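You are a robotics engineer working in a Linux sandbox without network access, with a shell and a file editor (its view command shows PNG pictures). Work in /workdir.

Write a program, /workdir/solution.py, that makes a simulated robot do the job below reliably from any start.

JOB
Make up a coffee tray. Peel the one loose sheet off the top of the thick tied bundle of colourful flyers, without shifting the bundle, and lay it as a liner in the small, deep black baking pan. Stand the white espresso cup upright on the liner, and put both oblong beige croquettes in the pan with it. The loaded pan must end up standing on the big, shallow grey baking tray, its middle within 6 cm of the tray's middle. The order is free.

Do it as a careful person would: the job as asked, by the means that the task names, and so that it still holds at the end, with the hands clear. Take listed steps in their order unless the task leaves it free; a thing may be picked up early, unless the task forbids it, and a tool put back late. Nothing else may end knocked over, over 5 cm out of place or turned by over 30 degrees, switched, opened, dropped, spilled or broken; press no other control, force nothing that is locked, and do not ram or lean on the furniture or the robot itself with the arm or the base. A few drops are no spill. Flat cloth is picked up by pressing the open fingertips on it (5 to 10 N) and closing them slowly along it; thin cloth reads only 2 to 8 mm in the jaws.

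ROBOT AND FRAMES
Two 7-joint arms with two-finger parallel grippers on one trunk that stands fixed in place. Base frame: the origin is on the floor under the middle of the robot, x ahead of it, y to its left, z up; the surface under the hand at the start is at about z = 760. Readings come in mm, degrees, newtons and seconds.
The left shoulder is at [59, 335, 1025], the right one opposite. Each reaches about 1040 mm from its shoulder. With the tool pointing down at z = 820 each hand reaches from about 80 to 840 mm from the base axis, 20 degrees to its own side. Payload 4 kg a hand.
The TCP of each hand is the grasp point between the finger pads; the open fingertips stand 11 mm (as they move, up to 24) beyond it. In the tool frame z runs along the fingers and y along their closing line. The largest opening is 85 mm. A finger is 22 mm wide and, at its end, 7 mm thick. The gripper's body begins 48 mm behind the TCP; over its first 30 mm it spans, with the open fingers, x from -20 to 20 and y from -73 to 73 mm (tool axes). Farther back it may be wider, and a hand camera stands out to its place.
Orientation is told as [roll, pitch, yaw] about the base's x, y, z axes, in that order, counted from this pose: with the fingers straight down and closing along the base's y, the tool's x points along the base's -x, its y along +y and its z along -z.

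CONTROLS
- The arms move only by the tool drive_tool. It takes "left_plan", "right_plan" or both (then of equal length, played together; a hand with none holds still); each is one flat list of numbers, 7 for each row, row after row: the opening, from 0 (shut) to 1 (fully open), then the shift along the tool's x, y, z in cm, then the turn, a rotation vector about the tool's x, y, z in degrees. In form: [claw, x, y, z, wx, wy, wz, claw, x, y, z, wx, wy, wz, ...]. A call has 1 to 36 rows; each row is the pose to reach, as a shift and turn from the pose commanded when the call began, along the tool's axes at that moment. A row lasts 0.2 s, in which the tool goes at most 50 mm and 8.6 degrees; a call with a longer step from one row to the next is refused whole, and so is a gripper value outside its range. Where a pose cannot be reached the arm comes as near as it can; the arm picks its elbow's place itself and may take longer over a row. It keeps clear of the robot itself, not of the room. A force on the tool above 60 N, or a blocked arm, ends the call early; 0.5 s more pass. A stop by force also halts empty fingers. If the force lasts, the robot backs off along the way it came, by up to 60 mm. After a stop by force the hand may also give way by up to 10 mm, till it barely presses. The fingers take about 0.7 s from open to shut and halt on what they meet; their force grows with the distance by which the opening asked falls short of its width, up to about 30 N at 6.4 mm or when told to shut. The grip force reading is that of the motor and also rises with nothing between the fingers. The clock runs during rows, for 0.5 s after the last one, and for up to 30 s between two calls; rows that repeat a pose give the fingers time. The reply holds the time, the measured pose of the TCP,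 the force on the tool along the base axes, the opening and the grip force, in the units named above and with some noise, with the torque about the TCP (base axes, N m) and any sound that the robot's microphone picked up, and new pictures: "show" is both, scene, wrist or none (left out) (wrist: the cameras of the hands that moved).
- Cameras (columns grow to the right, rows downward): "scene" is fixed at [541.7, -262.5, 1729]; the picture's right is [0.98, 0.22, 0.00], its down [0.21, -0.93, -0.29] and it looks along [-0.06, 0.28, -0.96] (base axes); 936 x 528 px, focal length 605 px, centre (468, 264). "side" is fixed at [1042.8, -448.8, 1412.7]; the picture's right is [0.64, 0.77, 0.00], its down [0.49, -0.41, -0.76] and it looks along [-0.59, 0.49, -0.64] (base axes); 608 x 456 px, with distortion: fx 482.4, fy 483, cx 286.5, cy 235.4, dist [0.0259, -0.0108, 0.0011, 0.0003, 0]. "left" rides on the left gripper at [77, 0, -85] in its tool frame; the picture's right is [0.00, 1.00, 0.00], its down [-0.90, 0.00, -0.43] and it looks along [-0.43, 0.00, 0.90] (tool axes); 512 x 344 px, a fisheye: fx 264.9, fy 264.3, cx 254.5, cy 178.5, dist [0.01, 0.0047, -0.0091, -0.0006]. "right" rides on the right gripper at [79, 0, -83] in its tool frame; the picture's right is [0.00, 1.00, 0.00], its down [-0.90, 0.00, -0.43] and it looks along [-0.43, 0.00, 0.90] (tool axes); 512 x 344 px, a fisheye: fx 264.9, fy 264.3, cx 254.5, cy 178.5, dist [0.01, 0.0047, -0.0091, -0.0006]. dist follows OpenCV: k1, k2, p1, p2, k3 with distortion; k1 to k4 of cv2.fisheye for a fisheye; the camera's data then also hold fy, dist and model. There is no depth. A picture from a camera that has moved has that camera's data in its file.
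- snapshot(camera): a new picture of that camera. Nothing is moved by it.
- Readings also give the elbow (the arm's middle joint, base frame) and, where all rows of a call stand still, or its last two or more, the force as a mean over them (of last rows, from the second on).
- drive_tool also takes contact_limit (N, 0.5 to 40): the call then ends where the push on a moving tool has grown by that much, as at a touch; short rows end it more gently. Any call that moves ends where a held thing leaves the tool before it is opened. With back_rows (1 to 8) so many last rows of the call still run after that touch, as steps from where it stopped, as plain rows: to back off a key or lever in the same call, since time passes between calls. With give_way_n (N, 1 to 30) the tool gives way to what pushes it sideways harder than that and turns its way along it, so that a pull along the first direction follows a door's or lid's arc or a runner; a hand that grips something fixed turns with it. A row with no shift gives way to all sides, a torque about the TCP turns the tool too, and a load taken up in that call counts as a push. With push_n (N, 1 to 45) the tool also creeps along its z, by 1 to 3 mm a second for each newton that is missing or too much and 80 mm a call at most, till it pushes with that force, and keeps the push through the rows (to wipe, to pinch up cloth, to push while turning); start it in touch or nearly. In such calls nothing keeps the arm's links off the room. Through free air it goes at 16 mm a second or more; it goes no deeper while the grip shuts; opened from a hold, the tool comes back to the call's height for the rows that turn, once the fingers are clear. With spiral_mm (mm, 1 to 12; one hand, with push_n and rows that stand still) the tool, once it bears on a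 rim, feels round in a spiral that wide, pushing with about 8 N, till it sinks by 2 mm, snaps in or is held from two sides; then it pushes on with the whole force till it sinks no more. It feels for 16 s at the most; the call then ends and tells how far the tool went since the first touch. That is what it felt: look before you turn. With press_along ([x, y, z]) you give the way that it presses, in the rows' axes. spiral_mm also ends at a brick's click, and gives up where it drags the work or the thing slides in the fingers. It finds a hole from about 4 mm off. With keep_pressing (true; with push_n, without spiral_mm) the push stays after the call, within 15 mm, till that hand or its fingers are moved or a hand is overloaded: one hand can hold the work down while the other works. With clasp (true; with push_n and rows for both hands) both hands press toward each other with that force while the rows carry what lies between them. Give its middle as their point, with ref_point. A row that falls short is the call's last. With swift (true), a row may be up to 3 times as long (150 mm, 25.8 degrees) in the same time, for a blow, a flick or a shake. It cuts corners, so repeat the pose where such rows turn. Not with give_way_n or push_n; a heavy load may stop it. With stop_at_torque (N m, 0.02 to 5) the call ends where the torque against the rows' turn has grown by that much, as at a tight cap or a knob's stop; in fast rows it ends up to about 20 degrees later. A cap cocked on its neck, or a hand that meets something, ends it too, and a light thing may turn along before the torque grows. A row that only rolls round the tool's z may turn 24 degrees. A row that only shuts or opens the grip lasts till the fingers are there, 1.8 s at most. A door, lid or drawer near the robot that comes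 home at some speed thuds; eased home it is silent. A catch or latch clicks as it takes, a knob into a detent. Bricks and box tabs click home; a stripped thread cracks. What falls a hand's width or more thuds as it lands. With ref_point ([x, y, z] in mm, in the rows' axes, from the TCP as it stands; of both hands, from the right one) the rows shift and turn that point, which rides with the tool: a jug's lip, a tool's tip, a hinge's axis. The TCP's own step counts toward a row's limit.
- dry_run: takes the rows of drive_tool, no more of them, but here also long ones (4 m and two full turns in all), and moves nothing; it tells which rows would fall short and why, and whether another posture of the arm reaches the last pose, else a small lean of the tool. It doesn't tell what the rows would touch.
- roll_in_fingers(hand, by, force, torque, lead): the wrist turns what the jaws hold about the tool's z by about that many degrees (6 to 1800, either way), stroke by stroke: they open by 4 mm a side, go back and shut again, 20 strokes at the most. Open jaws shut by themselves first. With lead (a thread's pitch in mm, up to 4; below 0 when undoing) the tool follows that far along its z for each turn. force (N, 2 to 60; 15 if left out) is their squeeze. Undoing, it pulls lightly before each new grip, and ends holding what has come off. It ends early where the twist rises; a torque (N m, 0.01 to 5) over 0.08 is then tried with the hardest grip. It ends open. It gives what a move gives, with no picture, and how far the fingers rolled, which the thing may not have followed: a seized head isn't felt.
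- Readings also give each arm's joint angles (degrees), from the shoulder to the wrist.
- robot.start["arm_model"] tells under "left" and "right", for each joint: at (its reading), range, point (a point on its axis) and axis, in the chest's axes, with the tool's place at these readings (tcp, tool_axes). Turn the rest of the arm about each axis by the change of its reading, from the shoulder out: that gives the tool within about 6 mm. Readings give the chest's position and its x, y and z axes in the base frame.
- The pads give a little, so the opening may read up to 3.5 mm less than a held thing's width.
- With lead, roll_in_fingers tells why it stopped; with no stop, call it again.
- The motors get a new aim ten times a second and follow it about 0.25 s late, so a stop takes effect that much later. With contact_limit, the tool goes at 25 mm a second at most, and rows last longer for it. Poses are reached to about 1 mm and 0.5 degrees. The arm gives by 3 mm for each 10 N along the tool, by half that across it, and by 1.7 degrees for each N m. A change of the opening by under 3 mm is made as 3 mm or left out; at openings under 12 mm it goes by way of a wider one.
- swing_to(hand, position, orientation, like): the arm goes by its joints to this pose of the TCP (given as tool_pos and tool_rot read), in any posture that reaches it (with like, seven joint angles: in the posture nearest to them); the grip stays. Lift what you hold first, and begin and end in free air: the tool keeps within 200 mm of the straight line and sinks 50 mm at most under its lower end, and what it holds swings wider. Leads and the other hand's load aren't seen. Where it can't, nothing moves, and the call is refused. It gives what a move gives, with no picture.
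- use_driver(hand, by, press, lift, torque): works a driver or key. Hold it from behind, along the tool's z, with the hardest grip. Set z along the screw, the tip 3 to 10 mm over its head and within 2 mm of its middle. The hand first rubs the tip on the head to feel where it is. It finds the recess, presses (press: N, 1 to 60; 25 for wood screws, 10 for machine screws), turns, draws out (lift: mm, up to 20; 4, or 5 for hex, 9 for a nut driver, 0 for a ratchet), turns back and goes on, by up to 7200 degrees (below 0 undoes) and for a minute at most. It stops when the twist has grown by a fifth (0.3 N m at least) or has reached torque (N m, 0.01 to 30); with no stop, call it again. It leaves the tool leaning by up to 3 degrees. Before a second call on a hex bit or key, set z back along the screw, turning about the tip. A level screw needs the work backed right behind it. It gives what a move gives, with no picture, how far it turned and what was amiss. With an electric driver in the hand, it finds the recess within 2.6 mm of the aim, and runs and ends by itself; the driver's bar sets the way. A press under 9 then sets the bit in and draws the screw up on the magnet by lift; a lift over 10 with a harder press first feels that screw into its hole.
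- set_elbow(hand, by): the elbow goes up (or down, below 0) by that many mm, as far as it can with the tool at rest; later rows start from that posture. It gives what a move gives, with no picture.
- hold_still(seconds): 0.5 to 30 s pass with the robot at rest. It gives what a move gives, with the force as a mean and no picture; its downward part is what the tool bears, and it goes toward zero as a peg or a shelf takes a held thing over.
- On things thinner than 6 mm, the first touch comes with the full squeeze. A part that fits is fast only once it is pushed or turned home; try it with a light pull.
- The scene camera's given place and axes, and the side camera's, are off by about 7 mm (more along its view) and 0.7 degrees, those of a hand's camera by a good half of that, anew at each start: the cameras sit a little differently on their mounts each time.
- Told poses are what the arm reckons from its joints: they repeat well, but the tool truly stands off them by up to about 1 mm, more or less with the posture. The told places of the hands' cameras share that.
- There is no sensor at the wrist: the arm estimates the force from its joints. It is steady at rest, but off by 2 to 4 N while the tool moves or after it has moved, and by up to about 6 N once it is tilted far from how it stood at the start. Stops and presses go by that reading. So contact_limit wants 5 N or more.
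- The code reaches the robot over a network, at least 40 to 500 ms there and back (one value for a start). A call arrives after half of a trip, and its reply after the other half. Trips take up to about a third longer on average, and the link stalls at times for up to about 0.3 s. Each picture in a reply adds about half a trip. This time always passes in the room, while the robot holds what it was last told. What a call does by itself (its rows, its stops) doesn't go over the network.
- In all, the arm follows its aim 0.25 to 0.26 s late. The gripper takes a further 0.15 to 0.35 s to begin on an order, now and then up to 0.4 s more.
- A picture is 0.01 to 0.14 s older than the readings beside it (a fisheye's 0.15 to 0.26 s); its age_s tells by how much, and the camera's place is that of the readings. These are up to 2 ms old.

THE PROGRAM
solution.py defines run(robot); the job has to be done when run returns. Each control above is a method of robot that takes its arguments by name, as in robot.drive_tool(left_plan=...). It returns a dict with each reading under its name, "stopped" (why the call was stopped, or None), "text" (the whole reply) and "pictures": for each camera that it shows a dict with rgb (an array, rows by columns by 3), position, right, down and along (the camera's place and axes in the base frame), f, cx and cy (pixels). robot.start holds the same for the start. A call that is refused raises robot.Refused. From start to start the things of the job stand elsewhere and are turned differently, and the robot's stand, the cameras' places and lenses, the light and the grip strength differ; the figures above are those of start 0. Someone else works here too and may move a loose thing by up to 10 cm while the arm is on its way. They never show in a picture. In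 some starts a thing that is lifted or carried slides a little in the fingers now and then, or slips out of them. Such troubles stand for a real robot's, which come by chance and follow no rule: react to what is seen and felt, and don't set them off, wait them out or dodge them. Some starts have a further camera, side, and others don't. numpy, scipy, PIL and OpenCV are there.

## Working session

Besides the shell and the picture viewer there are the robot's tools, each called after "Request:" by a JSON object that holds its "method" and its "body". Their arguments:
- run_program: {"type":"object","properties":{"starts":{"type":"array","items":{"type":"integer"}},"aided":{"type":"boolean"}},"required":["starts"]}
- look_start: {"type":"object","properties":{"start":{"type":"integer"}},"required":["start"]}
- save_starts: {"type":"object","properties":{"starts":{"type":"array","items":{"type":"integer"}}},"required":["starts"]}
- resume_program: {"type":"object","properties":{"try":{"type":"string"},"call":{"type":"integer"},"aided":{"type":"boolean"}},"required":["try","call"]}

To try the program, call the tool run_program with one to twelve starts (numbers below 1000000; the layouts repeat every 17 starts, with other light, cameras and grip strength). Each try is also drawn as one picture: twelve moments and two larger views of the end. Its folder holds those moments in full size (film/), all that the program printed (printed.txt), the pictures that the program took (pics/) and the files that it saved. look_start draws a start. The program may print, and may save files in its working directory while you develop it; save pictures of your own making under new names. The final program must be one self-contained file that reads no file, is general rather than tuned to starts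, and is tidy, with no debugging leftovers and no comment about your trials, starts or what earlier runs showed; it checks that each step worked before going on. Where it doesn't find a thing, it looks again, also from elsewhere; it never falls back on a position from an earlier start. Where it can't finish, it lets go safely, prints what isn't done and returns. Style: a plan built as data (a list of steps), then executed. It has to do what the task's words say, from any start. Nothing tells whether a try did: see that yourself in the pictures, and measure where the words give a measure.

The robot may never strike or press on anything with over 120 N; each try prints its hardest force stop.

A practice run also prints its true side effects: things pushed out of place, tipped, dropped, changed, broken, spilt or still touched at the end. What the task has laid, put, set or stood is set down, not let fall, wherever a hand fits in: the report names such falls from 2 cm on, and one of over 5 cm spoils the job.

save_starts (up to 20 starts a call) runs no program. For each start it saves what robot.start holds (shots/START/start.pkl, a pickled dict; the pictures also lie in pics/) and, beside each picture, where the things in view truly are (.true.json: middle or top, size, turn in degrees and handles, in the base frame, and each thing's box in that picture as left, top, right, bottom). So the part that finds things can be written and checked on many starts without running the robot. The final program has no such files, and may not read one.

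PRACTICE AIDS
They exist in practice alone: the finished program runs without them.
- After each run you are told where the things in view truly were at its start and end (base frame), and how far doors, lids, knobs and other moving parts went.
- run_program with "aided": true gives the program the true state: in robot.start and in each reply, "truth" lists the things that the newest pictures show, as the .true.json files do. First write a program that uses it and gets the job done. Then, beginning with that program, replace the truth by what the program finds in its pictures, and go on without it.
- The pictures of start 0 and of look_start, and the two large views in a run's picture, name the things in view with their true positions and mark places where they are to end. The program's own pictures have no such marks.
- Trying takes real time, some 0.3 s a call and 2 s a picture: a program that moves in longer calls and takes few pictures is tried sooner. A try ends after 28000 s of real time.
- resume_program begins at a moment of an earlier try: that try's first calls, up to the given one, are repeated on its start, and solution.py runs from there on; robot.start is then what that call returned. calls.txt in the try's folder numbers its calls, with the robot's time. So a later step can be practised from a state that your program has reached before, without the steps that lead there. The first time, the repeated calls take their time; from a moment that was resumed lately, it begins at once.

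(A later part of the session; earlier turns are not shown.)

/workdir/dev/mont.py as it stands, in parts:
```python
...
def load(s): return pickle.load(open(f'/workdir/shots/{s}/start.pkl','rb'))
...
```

```bash
cd /workdir; cat src/30_arm.py
```

```text
# ---------------------------------------------------------------- arms

class Arm:
    def __init__(self, robot, name, readings):
        self.robot, self.name, self.readings = robot, name, readings
        self.side = 1 if name == "left" else -1
        model = robot.start["arm_model"][name]
        self.shoulder = np.add(robot.start["chest position"], model["point"][1])
        self.opening = FULL_OPENING
        self.yaw = 0.0
        self.camera_error = np.zeros(6)
        self.rest = np.array([400, 470 * self.side, 1050, 230 * self.side, 0, 0], float)

    @property
    def pose(self):
        spin = Rotation.from_euler("xyz", self.readings[self.name + "_tool_rot"], degrees=True)
        fingers = spin.apply([0, 0, -1])
        lean = np.degrees(np.arctan2(norm(fingers[:2]), -fingers[2])) * unit(heading(fingers))
        level = Rotation.from_rotvec([-lean[1], lean[0], 0], degrees=True) * spin
        yaw = self.yaw + wrap(heading(level.apply([1, 0, 0])) - self.yaw)
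        return np.array([*self.readings[self.name + "_tool_pos"], yaw, *lean])

    @property
    def width(self):
        return self.readings[self.name + "_grip_width"]

    def middle_yaw(self, xy):
        """The yaw at which the last joint stands in the middle of its range."""
        return heading(xy - self.shoulder[:2]) + 180 * self.side

    def unwrapped(self, yaw, xy):
        middle = self.middle_yaw(xy)
        return middle + wrap(yaw - middle)

    def posture(self, poses):
        """Joint angles with the elbow straight up, and the distance from shoulder to wrist."""
        tool = axes(poses)
        wrist = poses[..., :3] - WRIST_TO_TCP * tool[..., 2] - self.shoulder
        span = norm(wrist)
        elbow = np.arccos(np.clip((span ** 2 - UPPER_ARM ** 2 - FOREARM ** 2)
                                  / (2 * UPPER_ARM * FOREARM), -1, 1))
        upper = (np.arctan2(norm(wrist[..., :2]), wrist[..., 2])
                 - np.arctan2(FOREARM * np.sin(elbow), UPPER_ARM + FOREARM * np.cos(elbow)))
        swing = np.radians(heading(wrist))
        forearm = Rotation.from_euler("ZY", np.stack([swing, upper + elbow], -1)).as_matrix()
        rest = np.swapaxes(forearm, -1, -2) @ tool * [-1, -1, 1]
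        joints = [-self.side * swing, upper, 0 * swing, elbow,
                  self.side * np.arctan2(rest[..., 1, 2], rest[..., 0, 2]),
                  np.arccos(np.clip(rest[..., 2, 2], -1, 1)),
                  self.side * np.arctan2(rest[..., 2, 1], -rest[..., 2, 0])]
        return np.degrees(np.stack(joints, -1)), span

    def reaches(self, poses):
        joints, span = self.posture(poses)
        twist = np.abs(poses[..., 3] - self.middle_yaw(poses[..., :2]))
        last_joint_free = (np.abs(joints[..., 6]) < 150) | (joints[..., 5] < 25)
        return (span < REACH) & (span > 300) & (joints[..., 5] < 108) & (twist < 145) & last_joint_free

    def _play(self, poses, openings, **options):
        here = self.pose
        tool = axes(here)
        shifts = (poses[:, :3] - here[:3]) @ tool / 10
        turns = Rotation.from_matrix(tool.T @ axes(poses)).as_rotvec(degrees=True)
        plan = np.column_stack([np.clip(openings / FULL_OPENING, 0, 1), shifts, turns]).round(5)
        reply = self.robot.drive_tool(**{self.name + "_plan": plan.ravel().tolist()},
                                      show="none", **options)
        self.readings.update(reply)
        self.opening, self.yaw = openings[-1], (here[3] + poses[-1, 3]) / 2
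        self.yaw = self.pose[3]
        return reply["stopped"]

    def _follow(self, waypoints, opening, speed, **options):
        """Go smoothly through the waypoints; tell why the arm stopped early, if it did."""
        corners = [self.pose, *waypoints]
        fine = np.concatenate([np.linspace(a, b, 30) for a, b in zip(corners, corners[1:])])
        spins = Rotation.from_matrix(axes(fine))
        rows = np.maximum(norm(np.diff(fine[:, :3], axis=0)) / (0.2 * speed),
                          np.degrees((spins[:-1].inv() * spins[1:]).magnitude()) / min(7.5, speed / 22))
        rows = np.concatenate([[0], np.cumsum(rows + 1e-9)])
        count = int(np.ceil(rows[-1])) + 2
        pace = np.minimum(3, np.minimum(np.arange(count) + 1, count - np.arange(count)))
        share = np.cumsum(pace) / pace.sum()
        poses = np.column_stack([np.interp(share * rows[-1], rows, column) for column in fine.T])
        openings = self.opening + share * (0 if opening is None else opening - self.opening)
        for part in np.array_split(np.arange(count), -(-count // 36)):
            stopped = self._play(poses[part], openings[part], **options)
            if stopped:
                return stopped
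            miss = self.pose - poses[part[-1]]
            if norm(miss[:3]) > 8 or norm(miss[3:]) > 4:
                return "the pose is out of reach"
        return None

    def go(self, *waypoints, opening=None, speed=200, **options):
        stopped = self._follow(waypoints, opening, speed, **options)
        if stopped:
            raise Setback(f"{self.name} arm: {stopped}")

    def feel_to(self, pose, force=6, speed=20):
        """Creep toward a pose; tell whether something was touched on the way."""
        stopped = self._follow([pose], None, speed, contact_limit=force)
        if stopped and "force" not in stopped:
            raise Setback(f"{self.name} arm: {stopped}")
        return bool(stopped)

    def grip(self, *openings, **options):
        """Move only the fingers, through these openings."""
        return self._play(np.tile(self.pose, (len(openings), 1)), np.array(openings, float), **options)

    def swing(self, pose):
        """Go by the joints, into the posture that the planning counts on."""
        spin = Rotation.from_matrix(axes(pose) @ DOWN).as_euler("xyz", degrees=True)
        self.readings.update(self.robot.swing_to(
            hand=self.name, position=pose[:3].tolist(), orientation=spin.tolist(),
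            like=self.posture(pose)[0].tolist()))
        self.yaw = pose[3]

    def rise(self):
        """Go up to the travelling height, drawing the hand in where the reach is short."""
        pose = self.pose
        if pose[2] < TRAVEL_HEIGHT - 5:
            self.go(self.aloft(pose))

    def aloft(self, pose):
        pose = raised(pose, max(0, TRAVEL_HEIGHT - pose[2]))
        excess = max(0, self.posture(pose)[1] - REACH)
        pose[:2] -= 1.2 * excess * unit(heading(pose[:2] - self.shoulder[:2]))
        return pose

    def travel(self, pose, opening=None):
        """Bring the empty hand to a pose, passing above everything on the table."""
        if np.abs(self.pose - pose).max() < 3 and opening in (None, self.opening):
            return
        near = norm(self.pose[:2] - pose[:2]) < 40 and norm(self.pose[3:] - pose[3:]) < 20
        if not near:
            self.rise()
            if self._follow([self.aloft(pose)], opening, 200):
                self.swing(self.aloft(pose))
        if norm(self.pose[:3] - pose[:3]) > 3 or opening not in (None, self.opening):
            self.go(pose, opening=opening)

    def look(self):
        self.grip(self.opening)
        picture = self.robot.snapshot(camera=self.name)["pictures"][self.name]
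        return View(picture, self)

    def look_from(self, camera, yaw, lean=(0, 0)):
        self.travel(pose_with(camera, CAMERA_ON_TOOL, yaw, lean), FULL_OPENING)
        return self.look()

    def look_down_on(self, xy, height, turn=0.0):
        """A picture from as nearly above a spot as the reach allows."""
        outward = heading(xy - self.shoulder[:2])
        for back, lean in product(range(20, 400, 20), (25, 35, 45)):
            camera = [*(xy - back * unit(outward)), TABLE + height]
            view = (outward + 180 * self.side + turn, lean * unit(outward + turn / 2))
            if self.reaches(pose_with(camera, CAMERA_ON_TOOL, *view)):
                return self.look_from(camera, *view)
        raise Setback(f"the {self.name} camera cannot get above {xy.round()}")
```

```bash
cd /workdir; cat src/40_plan.py
```

```text
# ---------------------------------------------------------------- choosing grasps

class Obstacles:
    """Upright blocks, and a map of other things whose height is not known."""
    CLUTTER_HEIGHTS = (30.0, 75.0)

    def __init__(self, clutter):
        self.blocks, self.clutter = [], clutter

    def add(self, thing, size, hollow=False):
        self.blocks.append((thing, size, hollow))

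    def add_handle(self, cup):
        size = Size(HANDLE_REACH - CUP.corner, 12, CUP.height, 3)
        self.add(replace(cup, xy=cup.world([HANDLE_REACH - size.length / 2, 0])), size)

    def clearance(self, points):
        """The least distance of each set of points from the blocks."""
        least = np.full(points.shape[:-2], 100.0)
        for thing, size, hollow in self.blocks:
            aside = thing.outside(points[..., :2], size)
            if hollow:
                aside = np.abs(aside + METAL / 2) - METAL / 2
            least = np.minimum(least, self._distance(aside, points[..., 2] - thing.z - size.height))
        return least

    def clutter_clearance(self, points, height):
        return self._distance(self.clutter(points[..., :2]), points[..., 2] - TABLE - height)

    def cost(self, points):
        low, high = (self.clutter_clearance(points, height) for height in self.CLUTTER_HEIGHTS)
        return crowding(self.clearance(points)) + 0.5 * crowding(low) + 0.6 * np.maximum(8 - high, 0)

    @staticmethod
    def _distance(aside, above):
        apart = np.hypot(np.maximum(aside, 0), np.maximum(above, 0))
        return (apart + np.minimum(np.maximum(aside, above), 0)).min(-1)


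def crowding(clearance):
    return 1.0 * np.maximum(14 - clearance, 0) + 12.0 * np.maximum(4 - clearance, 0)


def gripper_points(opening):
    """Points on the fingers, their links, the gripper's body and the camera, in the tool's frame."""
    half, tip = opening / 2, finger_length(opening)
    profile = [(11, half, 0), (11, half + 8, 0), (11, half + 8, 10), (11, half + 8, 20),
               (11, half + 8, 30), (13, half + 16, 38), (13, half + 29, 45), (13, half + 32, 52),
               (19, half + 5, 42), (19, half + 12, 48), (14, half / 2 + 49, 70), (14, 68, 92),
               (38, 20, 90), (38, 38, 120), (46, 46, 170)]
    points = [(x * sx, y * sy, tip - back) for x, y, back in profile for sx in (-1, 0, 1) for sy in (-1, 1)]
    points += product((60, 82, 104), (-24, 0, 24), (-66, -105))
    points += product((-75, -55), (-30, 30), (-85, -125))
    return np.array(points, float)


def placed(points, poses):
    return poses[..., None, :3] + points @ np.swapaxes(axes(poses), -1, -2)


class Grasp(NamedTuple):
    arm: Arm
    pose: np.ndarray
    opening: float
    held_yaw: float     # the thing's heading once the fingers have closed on it
    cost: float


class Spots(NamedTuple):
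    """Where a thing may be set down: rows of middles, headings and costs, on one floor."""
    xy: np.ndarray
    yaw: np.ndarray
    cost: np.ndarray
    z: float


class Transfer(NamedTuple):
    grasp: Grasp
    start: Thing
    goal: Thing
    turn: float

    def path(self, lift):
        share = np.linspace(0, 1, 13)
        middles = self.start.xy + share[:, None] * (self.goal.xy - self.start.xy)
        return raised(carried(self.grasp.pose, self.start.xy, middles, share * self.turn), lift)

    @property
    def release(self):
        return self.path(self.goal.z - self.start.z)[-1]


def both_ways(arm, xy, yaw):
    return [arm.unwrapped(yaw + flip, xy) for flip in (0, 180)]


def pan_grasps(arm, pan):
    """One finger inside a wall and one outside, at the wall's middle."""
    for wall, pitch in product((0, 90, 180, 270), (0, -10, 10, -20, 20)):
        lever = PAN[wall // 90 % 2] / 2 - METAL / 2
        xy = pan.xy + lever * unit(pan.yaw + wall)
        for yaw in both_ways(arm, xy, pan.yaw + wall + 90):
            pose = tips_at(xy, pan.z + 14 + abs(pitch) / 10, yaw, pitch * unit(yaw))
            pose[:2] += 13 * np.tan(np.radians(pitch)) * unit(yaw)
            yield Grasp(arm, pose, 32, pan.yaw, abs(pitch) * 0.7 + lever / 3)


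def cup_grasps(arm, cup):
    """Across the body, beside the handle, leaning only about the closing line."""
    for skew, pitch in product(range(-45, 46, 15), range(-32, 33, 4)):
        for yaw in both_ways(arm, cup.xy, cup.yaw + skew):
            on_tool = [0, 0, finger_length(CUP.width) - 14]
            pose = pose_with([*cup.xy, cup.z + 30], on_tool, yaw, pitch * unit(yaw))
            yield Grasp(arm, pose, CUP.width + 20, cup.yaw, abs(pitch) * 0.5 + abs(skew) * 0.06)


def croquette_grasps(arm, croquette):
    """Across the middle, with the fingertips as low as the surface allows."""
    middle = CROQUETTE.height / 2
    for skew, pitch, roll in product((0, -15, 15, -30, 30), range(-40, 41, 5), (0, -6, 6, -12, 12)):
        opening = CROQUETTE.width + 13 + abs(skew) * 0.4
        sideways = np.clip(0.2 * pitch, -6, 6)
        droop = ((11 - abs(sideways)) * np.sin(np.radians(abs(pitch)))
                 + (opening / 2 + 8) * np.sin(np.radians(abs(roll))))
        depth = (middle - 2.5 - droop) / np.cos(np.radians(np.hypot(pitch, roll)))
        if depth < 3.5:
            continue
        cost = abs(pitch) * 0.3 + abs(roll) * 0.8 + abs(skew) * 0.5 + 1.5 * max(0, 7 - depth)
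        for yaw in both_ways(arm, croquette.xy, croquette.yaw + skew):
            on_tool = [sideways, 0, finger_length(CROQUETTE.width) - depth]
            pose = pose_with([*croquette.xy, croquette.z + middle], on_tool, yaw, turned([pitch, roll], yaw))
            yield Grasp(arm, pose, opening, croquette.yaw + skew, cost)


def spots_in_pan(pan, wishes, footprint, obstacles, yaws):
    """Spots near the wished ones, dearer where the thing's footprint comes close to something."""
    offsets = np.array(list(product(range(-60, 61, 10), range(-50, 51, 10))), float)
    astray = norm(offsets[:, None] - np.array(wishes)).min(1)
    xy = np.repeat(pan.world(offsets), len(yaws), 0)
    yaw = np.tile(pan.yaw + yaws, len(offsets))
    points = at_height(xy[:, None] + turned(footprint, yaw[:, None]), pan.z + 15)
    room = np.minimum(obstacles.clearance(points), -METAL - pan.outside(points[..., :2], PAN).max(1))
    cost = np.repeat(0.4 * astray, len(yaws)) + crowding(room)
    best = np.concatenate([rows[np.argsort(cost[rows])[:8]] for rows in np.arange(len(xy)).reshape(-1, len(yaws)).T])
    return Spots(xy[best], yaw[best], cost[best], pan.z + METAL)


def best_transfer(thing, grasps, spots, obstacles, release_opening):
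    """The cheapest pair of a grasp and a spot between which the arm can carry the thing level."""
    ranked = []
    for grasp in grasps:
        if grasp.arm.reaches(np.array([grasp.pose, raised(grasp.pose, HOVER)])).all():
            cost = grasp.cost + obstacles.cost(placed(gripper_points(grasp.opening), grasp.pose))
            ranked.append(grasp._replace(cost=cost))
    fingers = gripper_points(release_opening)
    best, lowest = None, np.inf
    for grasp in sorted(ranked, key=lambda g: g.cost):
        if grasp.cost + spots.cost.min() >= lowest:
            break
        arm = grasp.arm
        turns = arm.unwrapped(grasp.pose[3] + spots.yaw - grasp.held_yaw, spots.xy) - grasp.pose[3]
        poses = raised(carried(grasp.pose, thing.xy, spots.xy, turns), spots.z - thing.z)
        usable = np.flatnonzero(arm.reaches(poses) & arm.reaches(raised(poses, HOVER)))
        if not len(usable):
            continue
        costs = (grasp.cost + spots.cost[usable] + 0.04 * np.abs(turns[usable])
                 + crowding(obstacles.clearance(placed(fingers, poses[usable]))))
        for k, cost in sorted(zip(usable, costs), key=lambda pair: pair[1])[:8]:
            transfer = Transfer(grasp, thing, Thing(spots.xy[k], spots.yaw[k], spots.z), turns[k])
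            if cost < lowest and arm.reaches(transfer.path(HOVER)).all():
                best, lowest = transfer, cost
    if best is None:
        raise Setback("no grasp is within reach")
    return best


def carrying_height(transfer, footprint, obstacles):
    """The least lift at which hand and load pass well above everything on their way."""
    grasp, start = transfer.grasp, transfer.start
    load = at_height(start.xy + turned(footprint, grasp.held_yaw), start.z)
    points = np.vstack([(load - grasp.pose[:3]) @ axes(grasp.pose), gripper_points(grasp.opening)])
    for lift in np.arange(35, HOVER, 5):
        swept = placed(points, transfer.path(lift)).reshape(-1, 3)
        if obstacles.clearance(swept) > 22 and obstacles.clutter_clearance(swept, obstacles.CLUTTER_HEIGHTS[1]) > 8:
            return lift
    return HOVER


def filled(size, spacing):
    """Points that cover a thing's footprint."""
    edge = outline(size, spacing)[0]
    return np.vstack([edge * scale for scale in np.arange(1, 0, -2 * spacing / size.width)])


PAN_FOOTPRINT = filled(PAN, 14)
CROQUETTE_FOOTPRINT = filled(CROQUETTE, 8)
CUP_FOOTPRINT = np.vstack([filled(CUP, 9), list(product(np.linspace(30, HANDLE_REACH, 5), (-5, 5)))])
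```

```bash
cd /workdir; cat dev/lib1.py; cat solution.py | tail -120
```

```text
import numpy as np, cv2, pickle
from scipy.spatial.transform import Rotation as Rot
R0=np.diag([-1.,1,-1])
LOG=open('log.txt','w')
def log(*a): print(*a,file=LOG,flush=True)
def unit(a): return np.array([np.cos(np.radians(a)),np.sin(np.radians(a))])
def heading(v): return float(np.degrees(np.arctan2(v[1],v[0])))
def wrap(a): return (a+180)%360-180
def pose(p,yaw,lean=(0,0)): return np.array([*p,yaw,*lean],float)
def axes(q): return Rot.from_rotvec(np.radians([q[5],-q[4],0])).as_matrix()@Rot.from_euler('z',q[3],degrees=True).as_matrix()@R0
class Arm:
    def __init__(s,b,h):
        s.b=b; s.h=h; s.side=1 if h=='left' else -1; s.open=85.; s.sh=np.array([59,335*s.side,1025.]); s.yaw=0.
    def rd(s,k): return s.b.last[s.h+'_'+k]
    def now(s):
        R=Rot.from_euler('xyz',s.rd('tool_rot'),degrees=True).as_matrix()@R0
        z=R[:,2]; n=np.hypot(z[0],z[1]); lean=z[:2]/max(n,1e-9)*np.degrees(np.arctan2(n,-z[2]))
        M=Rot.from_rotvec(np.radians([lean[1],-lean[0],0])).as_matrix().T@R@R0
        s.yaw+=wrap(heading(M[:,0])-s.yaw)
        return pose(s.rd('tool_pos'),s.yaw,lean)
    def fit(s,yaw,p):
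        mid=heading(np.array(p[:2])-s.sh[:2])+s.side*170
        return mid+wrap(yaw-mid)
    def ext(s,q): return np.linalg.norm(q[:3]-309*axes(q)[:,2]-s.sh)
    def go(s,*way,op=None,step=40,ang=7.5,n=None,tag='',**kw):
        q=s.now(); pts=[]
        for w in way or [q]:
            N=n or max(1,int(np.ceil(max(np.linalg.norm(w[:3]-q[:3])/step,np.linalg.norm(w[3:]-q[3:])/ang))))
            pts+=[q+(w-q)*k/N for k in range(1,N+1)]; q=w
        o0=s.open; o1=o0 if op is None else op
        ops=np.linspace(o0,o1,len(pts)+1)[1:]
        for k in range(0,len(pts),30):
            q=s.now(); R=axes(q); plan=[]
            for w,o in zip(pts[k:k+30],ops[k:k+30]):
                plan+=[o/85,*(R.T@(w[:3]-q[:3])/10),*Rot.from_matrix(R.T@axes(w)).as_rotvec(degrees=True)]
            rep=s.b.r.drive_tool(**{s.h+'_plan':[float(x) for x in plan]},**{'show':'none',**kw})
            s.open=o; s.b.last=rep; s.yaw=w[3]
            r=lambda k:rep[s.h+'_'+k]
            log(tag,'t',rep['time'],s.h,np.round(s.now(),1).tolist(),'err',np.round(np.linalg.norm(s.now()[:3]-w[:3]),1),'F',r('ft_force'),'T',r('torque'),'w',r('grip_width'),r('gripper_force'),'j',np.round(r('joint angles')).astype(int).tolist(),'ext',round(s.ext(w)),(rep['stopped'] or '')[:90],[l for l in rep['text'].split('\n') if not l.startswith(('left_','right_','chest','time','right j','left j','stopped'))] or '')
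            if rep['stopped']: break
        return rep
    def ik(s,q):
        R=axes(q); w=q[:3]-309*R[:,2]-s.sh; d=min(np.linalg.norm(w),734.); az=heading(w)
        j4=np.degrees(np.arccos(np.clip((d*d-421**2-314**2)/(2*421*314),-1,1)))
        j2=np.degrees(np.arctan2(np.hypot(w[0],w[1]),w[2])-np.arccos(np.clip((d*d+421**2-314**2)/(2*421*d),-1,1)))
        F=Rot.from_euler('ZY',[az,j2+j4],degrees=True).as_matrix()
        j5,j6,j7=Rot.from_matrix(F.T@R@np.diag([-1.,-1,1])).as_euler('ZYZ',degrees=True)
        return np.array([-s.side*az,j2,0,j4,s.side*j5,j6,s.side*j7])
    def swing(s,q):
        rot=Rot.from_matrix(axes(q)@R0).as_euler('xyz',degrees=True)
        rep=s.b.r.swing_to(hand=s.h,position=q[:3].tolist(),orientation=rot.tolist(),like=s.ik(q).tolist())
        s.b.last=rep; s.yaw=q[3]
        log('swing t',rep['time'],s.h,np.round(s.now(),1).tolist(),'like',np.round(s.ik(q)).tolist(),'j',rep[s.h+'_joint angles'],rep['stopped'])
    def by(s,d,**kw):
        q=s.now(); q[:3]+=d; return s.go(q,**kw)
class B:
    def __init__(s,robot):
        s.r=robot; s.last=robot.start; s.truth=robot.start.get('truth'); s.L=Arm(s,'left'); s.R=Arm(s,'right')
    def snap(s,*cams):
        for c in cams:
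            rep=s.r.snapshot(camera=c)
            if rep.get('truth'): s.truth=rep['truth']
        return rep
    def things(s,name): return [x for x in s.truth if x['name']==name]
    def show(s,*names):
        for n in names:
            for t in s.things(n): log('   ',{k:v for k,v in t.items() if k in('name','centre','yaw','tilt','own_corners','top_z','lies_open')})
IDS={513.1: 0, 469.8: 1, 522.9: 2, 417.6: 3, 489.4: 4, 470.5: 5, 462.8: 6, 473.0: 7, 466.2: 8, 464.8: 9, 494.1: 10, 521.9: 11, 500.9: 12, 527.4: 13, 487.8: 14, 455.8: 15, 482.9: 16}

def tip(p,yaw,lean=(0,0),L=24):
    q=pose(p,yaw,lean); q[:3]-=L*axes(q)[:,2]; return q
def movepan(b):
    L=b.L; pan=b.things('baking pan')[0]; tray=b.things('baking tray')[0]
    pc=np.array(pan['centre'][:2]); tc=np.array(tray['centre'][:2])
    la=pan['yaw']+90; tl=tray['yaw'] if abs(wrap(2*tray['yaw']))<90 else tray['yaw']+90
    tl=wrap(2*tl)/2; la=tl+wrap(2*(la-tl))/2
    goal=tc-unit(tl)*(38 if abs(wrap(2*tray['yaw']))<90 else 10)
    off=-98*unit(la); g=pc+off; yaw=L.fit(la+270,g)
    L.swing(pose([*g,980],yaw)); L.go(pose([*g,900],yaw),op=30)
    L.go(pose([*g,798],yaw),step=20,tag='down'); L.go(op=0,n=2,tag='grip')
    L.by([0,0,70],step=15,tag='lift')
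    d=tl-la; g2=goal-98*unit(tl)
    L.go(pose([*g2,868],yaw+d),pose([*g2,812],yaw+d),step=25,ang=5)
    L.go(pose([*g2,790],yaw+d),step=4,contact_limit=6,tag='set')
    L.go(op=25,n=1); L.by([0,0,150]); L.swing(pose([450,400,1000],150))
    return goal,tl
import numpy as np, cv2, pickle
from scipy.spatial.transform import Rotation as Rot
R0=np.diag([-1.,1,-1])
LOG=open('log.txt','w')
def log(*a): print(*a,file=LOG,flush=True)
def unit(a): return np.array([np.cos(np.radians(a)),np.sin(np.radians(a))])
def heading(v): return float(np.degrees(np.arctan2(v[1],v[0])))
def wrap(a): return (a+180)%360-180
def pose(p,yaw,lean=(0,0)): return np.array([*p,yaw,*lean],float)
def axes(q): return Rot.from_rotvec(np.radians([q[5],-q[4],0])).as_matrix()@Rot.from_euler('z',q[3],degrees=True).as_matrix()@R0
class Arm:
    def __init__(s,b,h):
        s.b=b; s.h=h; s.side=1 if h=='left' else -1; s.open=85.; s.sh=np.array([59,335*s.side,1025.]); s.yaw=0.
    def rd(s,k): return s.b.last[s.h+'_'+k]
    def now(s):
        R=Rot.from_euler('xyz',s.rd('tool_rot'),degrees=True).as_matrix()@R0
        z=R[:,2]; n=np.hypot(z[0],z[1]); lean=z[:2]/max(n,1e-9)*np.degrees(np.arctan2(n,-z[2]))
        M=Rot.from_rotvec(np.radians([lean[1],-lean[0],0])).as_matrix().T@R@R0
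        s.yaw+=wrap(heading(M[:,0])-s.yaw)
        return pose(s.rd('tool_pos'),s.yaw,lean)
    def fit(s,yaw,p):
        mid=heading(np.array(p[:2])-s.sh[:2])+s.side*170
        return mid+wrap(yaw-mid)
    def ext(s,q): return np.linalg.norm(q[:3]-309*axes(q)[:,2]-s.sh)
    def go(s,*way,op=None,step=40,ang=7.5,n=None,tag='',**kw):
        q=s.now(); pts=[]
        for w in way or [q]:
            N=n or max(1,int(np.ceil(max(np.linalg.norm(w[:3]-q[:3])/step,np.linalg.norm(w[3:]-q[3:])/ang))))
            pts+=[q+(w-q)*k/N for k in range(1,N+1)]; q=w
        o0=s.open; o1=o0 if op is None else op
        ops=np.linspace(o0,o1,len(pts)+1)[1:]
        for k in range(0,len(pts),30):
            q=s.now(); R=axes(q); plan=[]
            for w,o in zip(pts[k:k+30],ops[k:k+30]):
                plan+=[o/85,*(R.T@(w[:3]-q[:3])/10),*Rot.from_matrix(R.T@axes(w)).as_rotvec(degrees=True)]
            rep=s.b.r.drive_tool(**{s.h+'_plan':[float(x) for x in plan]},**{'show':'none',**kw})
            s.open=o; s.b.last=rep; s.yaw=w[3]
            r=lambda k:rep[s.h+'_'+k]
            log(tag,'t',rep['time'],s.h,np.round(s.now(),1).tolist(),'err',np.round(np.linalg.norm(s.now()[:3]-w[:3]),1),'F',r('ft_force'),'T',r('torque'),'w',r('grip_width'),r('gripper_force'),'j',np.round(r('joint angles')).astype(int).tolist(),'ext',round(s.ext(w)),(rep['stopped'] or '')[:90],[l for l in rep['text'].split('\n') if not l.startswith(('left_','right_','chest','time','right j','left j','stopped'))] or '')
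            if rep['stopped']: break
        return rep
    def ik(s,q):
        R=axes(q); w=q[:3]-309*R[:,2]-s.sh; d=min(np.linalg.norm(w),734.); az=heading(w)
        j4=np.degrees(np.arccos(np.clip((d*d-421**2-314**2)/(2*421*314),-1,1)))
        j2=np.degrees(np.arctan2(np.hypot(w[0],w[1]),w[2])-np.arccos(np.clip((d*d+421**2-314**2)/(2*421*d),-1,1)))
        F=Rot.from_euler('ZY',[az,j2+j4],degrees=True).as_matrix()
        j5,j6,j7=Rot.from_matrix(F.T@R@np.diag([-1.,-1,1])).as_euler('ZYZ',degrees=True)
        return np.array([-s.side*az,j2,0,j4,s.side*j5,j6,s.side*j7])
    def swing(s,q):
        rot=Rot.from_matrix(axes(q)@R0).as_euler('xyz',degrees=True)
        rep=s.b.r.swing_to(hand=s.h,position=q[:3].tolist(),orientation=rot.tolist(),like=s.ik(q).tolist())
        s.b.last=rep; s.yaw=q[3]
        log('swing t',rep['time'],s.h,np.round(s.now(),1).tolist(),'like',np.round(s.ik(q)).tolist(),'j',rep[s.h+'_joint angles'],rep['stopped'])
    def by(s,d,**kw):
        q=s.now(); q[:3]+=d; return s.go(q,**kw)
class B:
    def __init__(s,robot):
        s.r=robot; s.last=robot.start; s.truth=robot.start.get('truth'); s.L=Arm(s,'left'); s.R=Arm(s,'right')
    def snap(s,*cams):
        for c in cams:
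            rep=s.r.snapshot(camera=c)
            if rep.get('truth'): s.truth=rep['truth']
        return rep
    def things(s,name): return [x for x in s.truth if x['name']==name]
    def show(s,*names):
        for n in names:
            for t in s.things(n): log('   ',{k:v for k,v in t.items() if k in('name','centre','yaw','tilt','own_corners','top_z','lies_open')})
IDS={513.1: 0, 469.8: 1, 522.9: 2, 417.6: 3, 489.4: 4, 470.5: 5, 462.8: 6, 473.0: 7, 466.2: 8, 464.8: 9, 494.1: 10, 521.9: 11, 500.9: 12, 527.4: 13, 487.8: 14, 455.8: 15, 482.9: 16}

def tip(p,yaw,lean=(0,0),L=24):
    q=pose(p,yaw,lean); q[:3]-=L*axes(q)[:,2]; return q
def movepan(b):
    L=b.L; pan=b.things('baking pan')[0]; tray=b.things('baking tray')[0]
    pc=np.array(pan['centre'][:2]); tc=np.array(tray['centre'][:2])
    la=pan['yaw']+90; tl=tray['yaw'] if abs(wrap(2*tray['yaw']))<90 else tray['yaw']+90
    tl=wrap(2*tl)/2; la=tl+wrap(2*(la-tl))/2
    goal=tc-unit(tl)*(38 if abs(wrap(2*tray['yaw']))<90 else 10)
    off=-98*unit(la); g=pc+off; yaw=L.fit(la+270,g)
    L.swing(pose([*g,980],yaw)); L.go(pose([*g,900],yaw),op=30)
    L.go(pose([*g,798],yaw),step=20,tag='down'); L.go(op=0,n=2,tag='grip')
    L.by([0,0,70],step=15,tag='lift')
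    d=tl-la; g2=goal-98*unit(tl)
    L.go(pose([*g2,868],yaw+d),pose([*g2,812],yaw+d),step=25,ang=5)
    L.go(pose([*g2,790],yaw+d),step=4,contact_limit=6,tag='set')
    L.go(op=25,n=1); L.by([0,0,150]); L.swing(pose([450,400,1000],150))
    return goal,tl
def run(robot):
    b=B(robot); L,R=b.L,b.R; R.yaw=-270; L.yaw=150; R.open=16; L.open=25
    R.swing(pose([600,-200,1000],-150)); R.go(op=85,n=1); b.snap('right')
    pc=np.array([646,49.])
    for cq,ops,dest in zip(b.things('croquette'),([32,29,26,23],[30,0]),([40,32],[40,-32])):
        p=np.array(cq['centre'][:2]); yaw=R.fit(cq['yaw'],p)
        if yaw>-60: yaw-=180
        if yaw<-240: yaw+=180
        R.go(pose([*p,900],yaw),op=40); b.snap('right')
        R.go(tip([*p,764],yaw),step=20,tag='down')
        for o in ops: R.go(op=o,n=1,tag='grip%d'%o); R.go(n=3)
        b.snap('right'); R.by([0,0,80],step=15,tag='lift'); b.snap('right'); b.show('croquette')
        R.go(tip([*(pc+dest),850],-180),step=25); R.go(tip([*(pc+dest),772],-180),step=10,tag='set'); R.go(op=36,n=2); R.by([0,0,120]); b.snap('right'); b.show('croquette')
    R.swing(pose([400,-400,1050],-150))
    L.go(pose([430,50,950],150),op=85); b.snap('left')
    cup=b.things('espresso cup')[0]; a=cup['yaw']; p=np.array(cup['centre'][:2]); log(cup)
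    yaw=L.fit(a,p)
    L.go(pose([*p,900],yaw),op=75); b.snap('left'); L.go(tip([*p,775],yaw),step=20,tag='down'); L.go(op=0,n=4,tag='cup'); L.go(n=2)
    L.by([0,0,70],step=15,tag='lift'); L.go(n=3); b.snap('left'); b.show('espresso cup')
    L.go(tip([*(pc+[-25,0]),845],yaw),step=25); L.by([0,0,-50],step=15); L.by([0,0,-25],step=3,contact_limit=5,tag='set'); L.go(op=68,n=3); L.by([0,0,150]); b.snap('left','side'); b.show('espresso cup','croquette','coupon flyer')
```

View /workdir/start0/pics/000_scene.png

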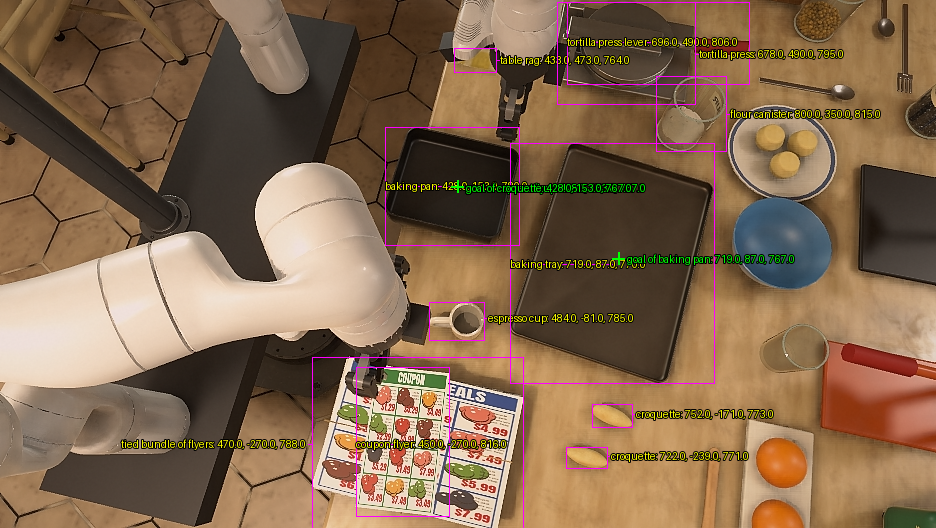

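```bash
cd /workdir; ls runs/007_start13 runs/007_start13/pics runs/006_start13/pics; cat runs/006_start13/log.txt | cut -c1-260 | head -60; cat dev/sheet.py dev/mont.py dev/truth.py; python3 - <<'E'
import pickle
s=pickle.load(open('shots/0/start.pkl','rb'))
print(s.keys())
p=s['pictures']['left']
print({k:(v if k!='rgb' else v.shape) for k,v in p.items()})
E
cat shots/0/pics/000_scene.true.json | head -c 3000
```

```text
runs/006_start13/pics:
000_left.json
000_left.png
000_right.json
000_right.png
000_scene.json
000_scene.png
000_side.json
000_side.png
024_right.json
024_right.png
025_side.json
025_side.png
030_right.json
030_right.png
031_side.json
031_side.png
035_right.json
035_right.png
036_side.json
036_side.png
038_right.json
038_right.png
039_side.json
039_side.png
042_right.json
042_right.png
043_side.json
043_side.png
045_side.json
045_side.png
047_side.json
047_side.png
050_side.json
050_side.png
051_right.json
051_right.png
053_side.json
053_side.png
056_side.json
056_side.png
058_right.json
058_right.png

runs/007_start13:
calls.txt
film
film.png
log.txt
pics
printed.txt
solution.py

runs/007_start13/pics:
059_right.json
059_right.png
063_right.json
063_right.png
065_right.json
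065_right.png
077_right.json
077_right.png
080_right.json
080_right.png
086_right.json
086_right.png
088_right.json
088_right.png
095_right.json
095_right.png
098_right.json
098_right.png
104_right.json
104_right.png
108_left.json
108_left.png
110_left.json
110_left.png
117_left.json
117_left.png
124_left.json
124_left.png
126_side.json
126_side.png
swing t 6.1 right [399.9, -400.3, 1050.1, -150.0, 0.0, 0.0] like [-11.0, 6.0, 0.0, 100.0, -0.0, 74.0, 41.0] j [-15.4, 6.1, -3.9, 99.3, 0.5, 74.6, 41.4] None
swing t 14.7 left [410.1, 337.6, 979.7, 180.2, 0.2, 0.1] like [-0.0, 10.0, 0.0, 108.0, 0.0, 61.0, 0.0] j [-0.1, 9.9, 1.6, 108.6, -0.3, 61.3, 1.5] None
 t 15.8 left [409.1, 338.1, 900.4, 179.7, -0.2, 0.1] err 1.0 F [1.3, -1.7, -0.5] T [0.22, 0.26, 0.15] w 30.4 0.0 j [0, 17, 2, 117, 0, 47, 2] ext 396  
down t 17.6 left [410.5, 337.7, 797.1, 180.2, -0.1, -0.3] err 1.1 F [1.8, -0.1, 1.0] T [-0.1, 0.27, 0.11] w 30.4 0.1 j [-1, 30, 1, 124, -2, 26, 3] ext 360  
grip t 19.2 left [410.1, 337.6, 797.3, 180.2, -0.1, -0.3] err 0.5 F [1.8, -0.1, 1.8] T [-0.05, 0.44, 0.08] w 2.8 17.4 j [-1, 30, 1, 124, -2, 26, 3] ext 361  
lift t 20.8 left [410.6, 338.1, 868.3, 180.2, -0.1, 0.2] err 1.2 F [0.4, -0.8, -2.9] T [0.33, 0.0, -0.01] w 3.2 17.9 j [0, 21, 2, 119, 0, 40, 2] ext 383  
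 t 25.6 left [550.4, 48.3, 814.2, 269.7, -0.0, -0.8] err 2.4 F [1.2, -0.3, -1.9] T [-0.13, 0.53, 0.05] w 3.2 18.5 j [41, 48, 21, 80, -20, 56, -104] ext 577  
set t 27.5 left [551.0, 47.4, 802.1, 270.1, 0.5, 0.1] err 12.2 F [-0.4, 0.1, -3.4] T [-0.18, 0.06, 0.06] w 2.8 18.1 j [42, 50, 22, 80, -20, 54, -105] ext 574 stopped in row 7 (left hand): the force on the tool changed by as much as was asked; the c 
 t 28.8 left [550.6, 48.4, 802.2, 270.1, 0.1, 0.3] err 1.1 F [-0.1, -0.1, -1.1] T [-0.09, -0.01, 0.06] w 24.8 0.1 j [42, 50, 22, 79, -20, 55, -105] ext 574  
 t 30.3 left [550.5, 49.1, 952.6, 270.1, 0.2, 0.3] err 0.8 F [1.4, -1.6, 0.0] T [0.16, 0.21, 0.09] w 24.8 0.0 j [42, 40, 25, 69, -16, 75, -109] ext 616  
swing t 38.6 left [449.8, 399.9, 999.8, 150.3, -0.0, -0.1] like [-9.0, 15.0, 0.0, 98.0, 0.0, 67.0, 39.0] j [-9.9, 14.7, 0.6, 98.2, -0.3, 67.2, 40.4] None
 t 40.4 right [405.3, -271.1, 919.8, -173.8, -0.2, 0.1] err 0.7 F [0.1, 1.5, 2.4] T [-0.3, -0.1, 0.09] w 0.0 17.6 j [3, 16, -8, 114, 3, 50, -6] ext 407  
 t 41.4 right [404.8, -272.1, 847.5, -174.3, 0.3, 0.0] err 0.9 F [-0.6, 1.7, 2.5] T [-0.26, -0.22, 0.1] w 0.0 17.1 j [4, 23, -7, 121, 5, 36, -8] ext 376  
touch t 42.9 right [406.0, -272.2, 840.6, -174.3, 0.4, 0.0] err 13.2 F [-1.2, 1.5, 2.2] T [-0.2, -0.3, 0.3] w 0.0 17.6 j [4, 24, -7, 121, 5, 34, -9] ext 367 stopped in row 4 (right hand): the force on the tool changed by as much as was asked; the  
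 t 43.9 right [406.1, -272.2, 840.5, -174.3, 0.4, 0.0] err 0.1 F [-2.0, 0.7, 4.6] T [-0.15, -0.28, 0.13] w 0.0 17.3 j [4, 24, -7, 121, 5, 34, -9] ext 372  
slide t 46.3 right [409.4, -305.8, 840.5, -174.3, 0.4, 0.1] err 0.3 F [1.1, 4.3, 6.0] T [-0.49, 0.14, 0.08] w 0.0 17.9 j [-2, 24, -7, 122, 5, 34, -3] ext 371  
 t 47.5 right [409.7, -306.5, 919.2, -174.3, 0.5, 0.0] err 1.5 F [-0.3, 1.5, 0.7] T [-0.19, -0.07, 0.38] w 0.0 17.9 j [-3, 15, -8, 115, 3, 49, -1] ext 405  
    {'name': 'coupon flyer', 'centre': [404.0, -253.0, 816.0], 'top_z': 817.0, 'own_corners': [[359.0, -358.0, 814.0], [468.0, -348.0, 815.0], [449.0, -149.0, 816.0], [339.0, -159.0, 816.0]], 'lies_open': 1.0}
    {'name': 'tied bundle of flyers', 'centre': [420.0, -220.0, 788.0], 'yaw': 0.0, 'tilt': 0}
 t 50.2 right [418.9, -403.7, 892.3, -173.9, -6.6, 61.5] err 1.1 F [0.1, 2.5, 0.9] T [-0.44, -0.19, 0.06] w 35.6 0.0 j [-54, 54, -21, 91, -26, 84, 55] ext 516  
 t 51.8 right [417.5, -393.8, 820.4, -173.9, -6.8, 61.6] err 0.9 F [0.1, 2.9, 1.1] T [-0.44, -0.08, 0.1] w 35.6 0.0 j [-53, 61, -20, 92, -25, 77, 58] ext 512  
 t 53.4 right [414.0, -353.6, 821.3, -173.9, -6.8, 61.5] err 0.7 F [-0.7, 1.9, 1.0] T [-0.33, -0.28, 0.08] w 35.6 0.1 j [-51, 60, -21, 98, -27, 71, 59] ext 484  
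close t 55.6 right [413.4, -354.1, 828.5, -174.1, -6.2, 62.0] err 1.3 F [-0.2, 2.7, 1.5] T [0.04, 0.0, -0.09] w 2.4 17.6 j [-52, 59, -21, 98, -28, 72, 59] ext 484  
 t 56.6 right [413.4, -354.1, 828.3, -174.1, -6.2, 62.0] err 0.2 F [-0.3, 2.7, 1.4] T [0.07, 0.02, -0.08] w 2.4 17.9 j [-52, 59, -21, 98, -27, 72, 59] ext 483  
    {'name': 'coupon flyer', 'centre': [405.0, -254.0, 817.0], 'top_z': 826.0, 'own_corners': [[359.0, -358.0, 824.0], [468.0, -348.0, 822.0], [451.0, -150.0, 816.0], [341.0, -159.0, 816.0]], 'lies_open': 1.0}
peel t 60.2 right [406.5, -290.1, 1006.1, -173.8, -4.6, 45.0] err 1.0 F [0.5, 1.5, -0.1] T [-0.09, -0.11, 0.13] w 1.6 16.4 j [-44, 25, -25, 104, -31, 77, 39] ext 455  
    {'name': 'coupon flyer', 'centre': [406.0, -245.0, 917.0], 'top_z': 1007.0, 'own_corners': [[352.0, -293.0, 1003.0], [461.0, -280.0, 1007.0], [463.0, -213.0, 824.0], [356.0, -233.0, 816.0]], 'lies_open': 0.37}
 t 64.8 right [684.9, 47.6, 996.5, -270.1, 45.0, -0.6] err 4.0 F [1.1, 3.1, 0.9] T [-0.21, 0.12, 0.07] w 1.6 16.4 j [68, 46, 49, 76, -10, 32, -125] ext 590  
    {'name': 'coupon flyer', 'centre': [721.0, 47.0, 906.0], 'top_z': 999.0, 'own_corners': [[688.0, 103.0, 995.0], [689.0, -7.0, 999.0], [729.0, -9.0, 807.0], [736.0, 101.0, 807.0]], 'lies_open': 0.28}
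 t 66.8 right [680.7, 48.7, 954.4, -270.0, 44.9, 0.2] err 1.4 F [1.7, 2.5, 2.7] T [-0.32, 0.53, 0.06] w 1.6 16.1 j [68, 49, 48, 80, -11, 26, -125] ext 577  
    {'name': 'coupon flyer', 'centre': [723.0, 49.0, 865.0], 'top_z': 955.0, 'own_corners': [[684.0, 104.0, 952.0], [686.0, -6.0, 955.0], [733.0, -6.0, 768.0], [737.0, 104.0, 768.0]], 'lies_open': 0.31}
 t 69.4 right [623.1, 48.8, 889.1, -269.8, 42.2, -0.2] err 0.8 F [2.2, 3.4, 0.9] T [-0.23, 0.31, 0.12] w 1.6 16.0 j [74, 51, 48, 90, -13, 19, -128] ext 533  
    {'name': 'coupon flyer', 'centre': [697.0, 48.0, 832.0], 'top_z': 887.0, 'own_corners': [[626.0, 105.0, 886.0], [623.0, -5.0, 886.0], [717.0, -7.0, 768.0], [722.0, 103.0, 768.0]], 'lies_open': 0.67}
 t 72.2 right [562.8, 50.0, 821.4, -270.3, 35.0, 0.1] err 1.1 F [1.1, 2.8, 1.6] T [-0.35, 0.19, 0.12] w 1.6 16.3 j [74, 52, 42, 96, -16, 17, -128] ext 507  
    {'name': 'coupon flyer', 'centre': [647.0, 48.0, 778.0], 'top_z': 819.0, 'own_corners': [[564.0, 105.0, 818.0], [561.0, -4.0, 817.0], [741.0, -11.0, 768.0], [746.0, 99.0, 768.0]], 'lies_open': 0.98}
 t 73.8 right [563.4, 50.0, 822.8, -270.3, 35.1, 0.1] err 1.5 F [2.8, 3.3, 3.6] T [-0.22, 0.43, -0.01] w 15.2 0.0 j [74, 52, 42, 96, -16, 17, -128] ext 507  
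    {'name': 'coupon flyer', 'centre': [647.0, 48.0, 779.0], 'top_z': 817.0, 'own_corners': [[560.0, 105.0, 814.0], [557.0, -4.0, 815.0], [744.0, -8.0, 768.0], [746.0, 102.0, 768.0]], 'lies_open': 1.0}
 t 76.1 right [523.2, 49.2, 881.9, -270.1, 34.6, 0.0] err 0.3 F [1.6, 3.0, 0.5] T [-0.39, 0.21, 0.11] w 15.6 0.3 j [82, 44, 47, 99, -12, 24, -131] ext 492  
 t 77.1 right [523.1, 48.6, 941.2, -270.1, 34.6, 0.0] err 0.9 F [0.4, 3.1, 1.0] T [-0.26, -0.06, 0.06] w 15.6 0.0 j [84, 39, 51, 96, -9, 32, -130] ext 510  
    {'name': 'coupon flyer', 'centre': [644.0, 47.0, 773.0], 'top_z': 796.0, 'own_corners': [[549.0, 102.0, 795.0], [550.0, -8.0, 796.0], [743.0, -7.0, 768.0], [743.0, 103.0, 768.0]], 'lies_open': 1.0}
    {'name': 'baking pan', 'centre': [646.0, 49.0, 784.0], 'yaw': 90.0, 'tilt': 0}
import sys,glob,cv2,numpy as np,os
# usage: sheet.py rundir pattern cols out [scale]
def sheet(files,cols,out,w=512):
    ims=[]
    for f in files:
        im=cv2.imread(f); h=int(im.shape[0]*w/im.shape[1]); im=cv2.resize(im,(w,h),interpolation=cv2.INTER_AREA)
        cv2.putText(im,os.path.basename(f)[:-4],(5,18),0,0.6,(0,255,0),2); ims.append(im)
    H=max(i.shape[0] for i in ims)
    ims=[cv2.copyMakeBorder(i,0,H-i.shape[0],0,0,0) for i in ims]
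    while len(ims)%cols: ims.append(np.zeros_like(ims[0]))
    cv2.imwrite(out,np.vstack([np.hstack(ims[k:k+cols]) for k in range(0,len(ims),cols)]),[cv2.IMWRITE_JPEG_QUALITY,90])
if __name__=='__main__':
    cols=int(sys.argv[1]); w=int(sys.argv[2]); sheet(sys.argv[3:],cols,'/workdir/dev/s.jpg',w)
import pickle,cv2,numpy as np,sys
def load(s): return pickle.load(open(f'/workdir/shots/{s}/start.pkl','rb'))
if __name__=='__main__':
    for k in range(0,17,4):
        ims=[load(s)['pictures']['scene']['rgb'][...,::-1].copy() for s in range(k,min(17,k+4))]
        for i,im in enumerate(ims): cv2.putText(im,str(k+i),(10,30),0,1,(0,255,0),2)
        while len(ims)<4: ims.append(np.zeros_like(ims[0]))
        print([i.shape for i in ims])
        cv2.imwrite(f'/workdir/dev/m{k}.png',np.vstack([np.hstack(ims[:2]),np.hstack(ims[2:])]))
import json,glob,numpy as np
def truth(s):
    out=[]
    for f in sorted(glob.glob(f'/workdir/shots/{s}/pics/*.true.json')):
        for t in json.load(open(f))['things']:
            if not any(o['name']==t['name'] and o['centre']==t['centre'] for o in out): out.append(t)
    return out
if __name__=='__main__':
  from mont import load
  for s in range(17):
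    d=load(s)
    print('==',s,d['left_tool_pos'],d['right_tool_pos'],d['chest position'],list(d['pictures']),d['pictures']['scene']['position'],d['pictures']['scene']['f'])
    for t in sorted(truth(s),key=lambda t:t['name']):
        if t['name']=='coupon flyer':
            c=np.array(t['own_corners']); e=c[1]-c[0]
            print('  ',t['name'],t['centre'],round(np.linalg.norm(e)),round(np.linalg.norm(c[2]-c[1])),round(np.degrees(np.arctan2(e[1],e[0]))),t['top_z'])
        else: print('  ',t['name'],t['centre'],t.get('size'),t.get('yaw'),t.get('tilt'))
dict_keys(['stopped', 'text', 'time', 'left_tool_pos', 'left_tool_rot', 'left_ft_force', 'left_torque', 'left_grip_width', 'left_gripper_force', 'left_joint angles', 'left_elbow', 'right_tool_pos', 'right_tool_rot', 'right_ft_force', 'right_torque', 'right_grip_width', 'right_gripper_force', 'right_joint angles', 'right_elbow', 'chest position', 'chest axes', 'pictures', 'arm_model'])
{'position': array([ 436.2,  178.5, 1107.2]), 'right': array([2.3e-03, 1.0e+00, 3.0e-04]), 'down': array([ 0.9029, -0.0022,  0.4298]), 'along': array([ 4.298e-01, -7.000e-04, -9.029e-01]), 'f': 264.9, 'cx': 254.5, 'cy': 178.5, 'fy': 264.3, 'dist': array([ 0.01  ,  0.0047, -0.0091, -0.0006]), 'model': 'fisheye', 'age_s': 0.212, 'rgb': (344, 512, 3)}
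{"time_s": 0.0, "things": [{"name": "coupon flyer", "centre": [450.0, -270.0, 816.0], "corners": [[515.0, -364.0, 816.0], [494.0, -165.0, 816.0], [385.0, -176.0, 816.0], [406.0, -375.0, 816.0]], "top_z": 817.0, "own_corners": [[406.0, -375.0, 816.0], [515.0, -364.0, 816.0], [494.0, -165.0, 816.0], [385.0, -176.0, 816.0]], "lies_open": 1.0, "box": [356, 367, 449, 516]}, {"name": "baking pan", "centre": [428.0, 153.0, 780.0], "size": [170.0, 200.0, 40.0], "yaw": -92.0, "tilt": 0, "foot_top_z": [760.0, 800.0], "box": [385, 127, 519, 245]}, {"name": "espresso cup", "centre": [484.0, -81.0, 785.0], "size": [91.0, 53.0, 50.0], "yaw": -168.0, "tilt": 0, "foot_top_z": [760.0, 810.0], "handles": [[446.0, -89.0, 788.0]], "box": [429, 302, 484, 340]}, {"name": "croquette", "centre": [722.0, -239.0, 771.0], "size": [65.0, 26.0, 26.0], "yaw": 177.0, "tilt": 23, "foot_top_z": [753.0, 789.0], "box": [566, 447, 607, 468]}, {"name": "croquette", "centre": [752.0, -171.0, 773.0], "size": [65.0, 26.0, 26.0], "yaw": -9.0, "tilt": 7, "foot_top_z": [756.0, 790.0], "box": [592, 404, 632, 427]}, {"name": "baking tray", "centre": [719.0, 87.0, 770.0], "size": [360.0, 260.0, 20.0], "yaw": -97.0, "tilt": 0, "foot_top_z": [760.0, 780.0], "box": [510, 143, 714, 383]}, {"name": "tied bundle of flyers", "centre": [470.0, -270.0, 788.0], "size": [280.0, 200.0, 56.0], "yaw": 0.0, "tilt": 0, "foot_top_z": [760.0, 816.0], "box": [312, 357, 523, 528]}, {"name": "flour canister", "centre": [800.0, 350.0, 815.0], "size": [84.0, 84.0, 110.0], "yaw": 90.0, "tilt": 0, "foot_top_z": [760.0, 870.0], "box": [656, 76, 726, 151]}, {"name": "table rag", "centre": [433.0, 473.0, 764.0], "corners": [[500.0, 405.0, 761.0], [500.0, 533.0, 767.0], [370.0, 536.0, 761.0], [372.0, 406.0, 761.0]], "top_z": 782.0, "own_corners":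 [[370.0, 536.0, 761.0], [369.0, 529.0, 762.0], [373.0, 530.0, 764.0], [381.0, 534.0, 765.0]], "lies_open": 0.29, "box": [454, 48, 496, 72]}, {"name": "tortilla press lever", "centre": [696.0, 490.0, 806.0], "handles": [[840.0, 490.0, 833.0]], "moves": "turns", "axis": [0.0, -1.0, 0.0], "pivot": [577.0, 490.0, 800.0], "now": -0.0, "shut_open": [0.0, 105.0], "box": [567, 2, 749, 84]}, {"name": "tortilla press", "centre": [678.0, 490.0, 795.0], "size": [170.0, 252.0, 70.0], "yaw": 90.0, "tilt": 0, "foot_top_z": [760.0, 830.0], "box": [557, 2, 695, 104]}]}
```

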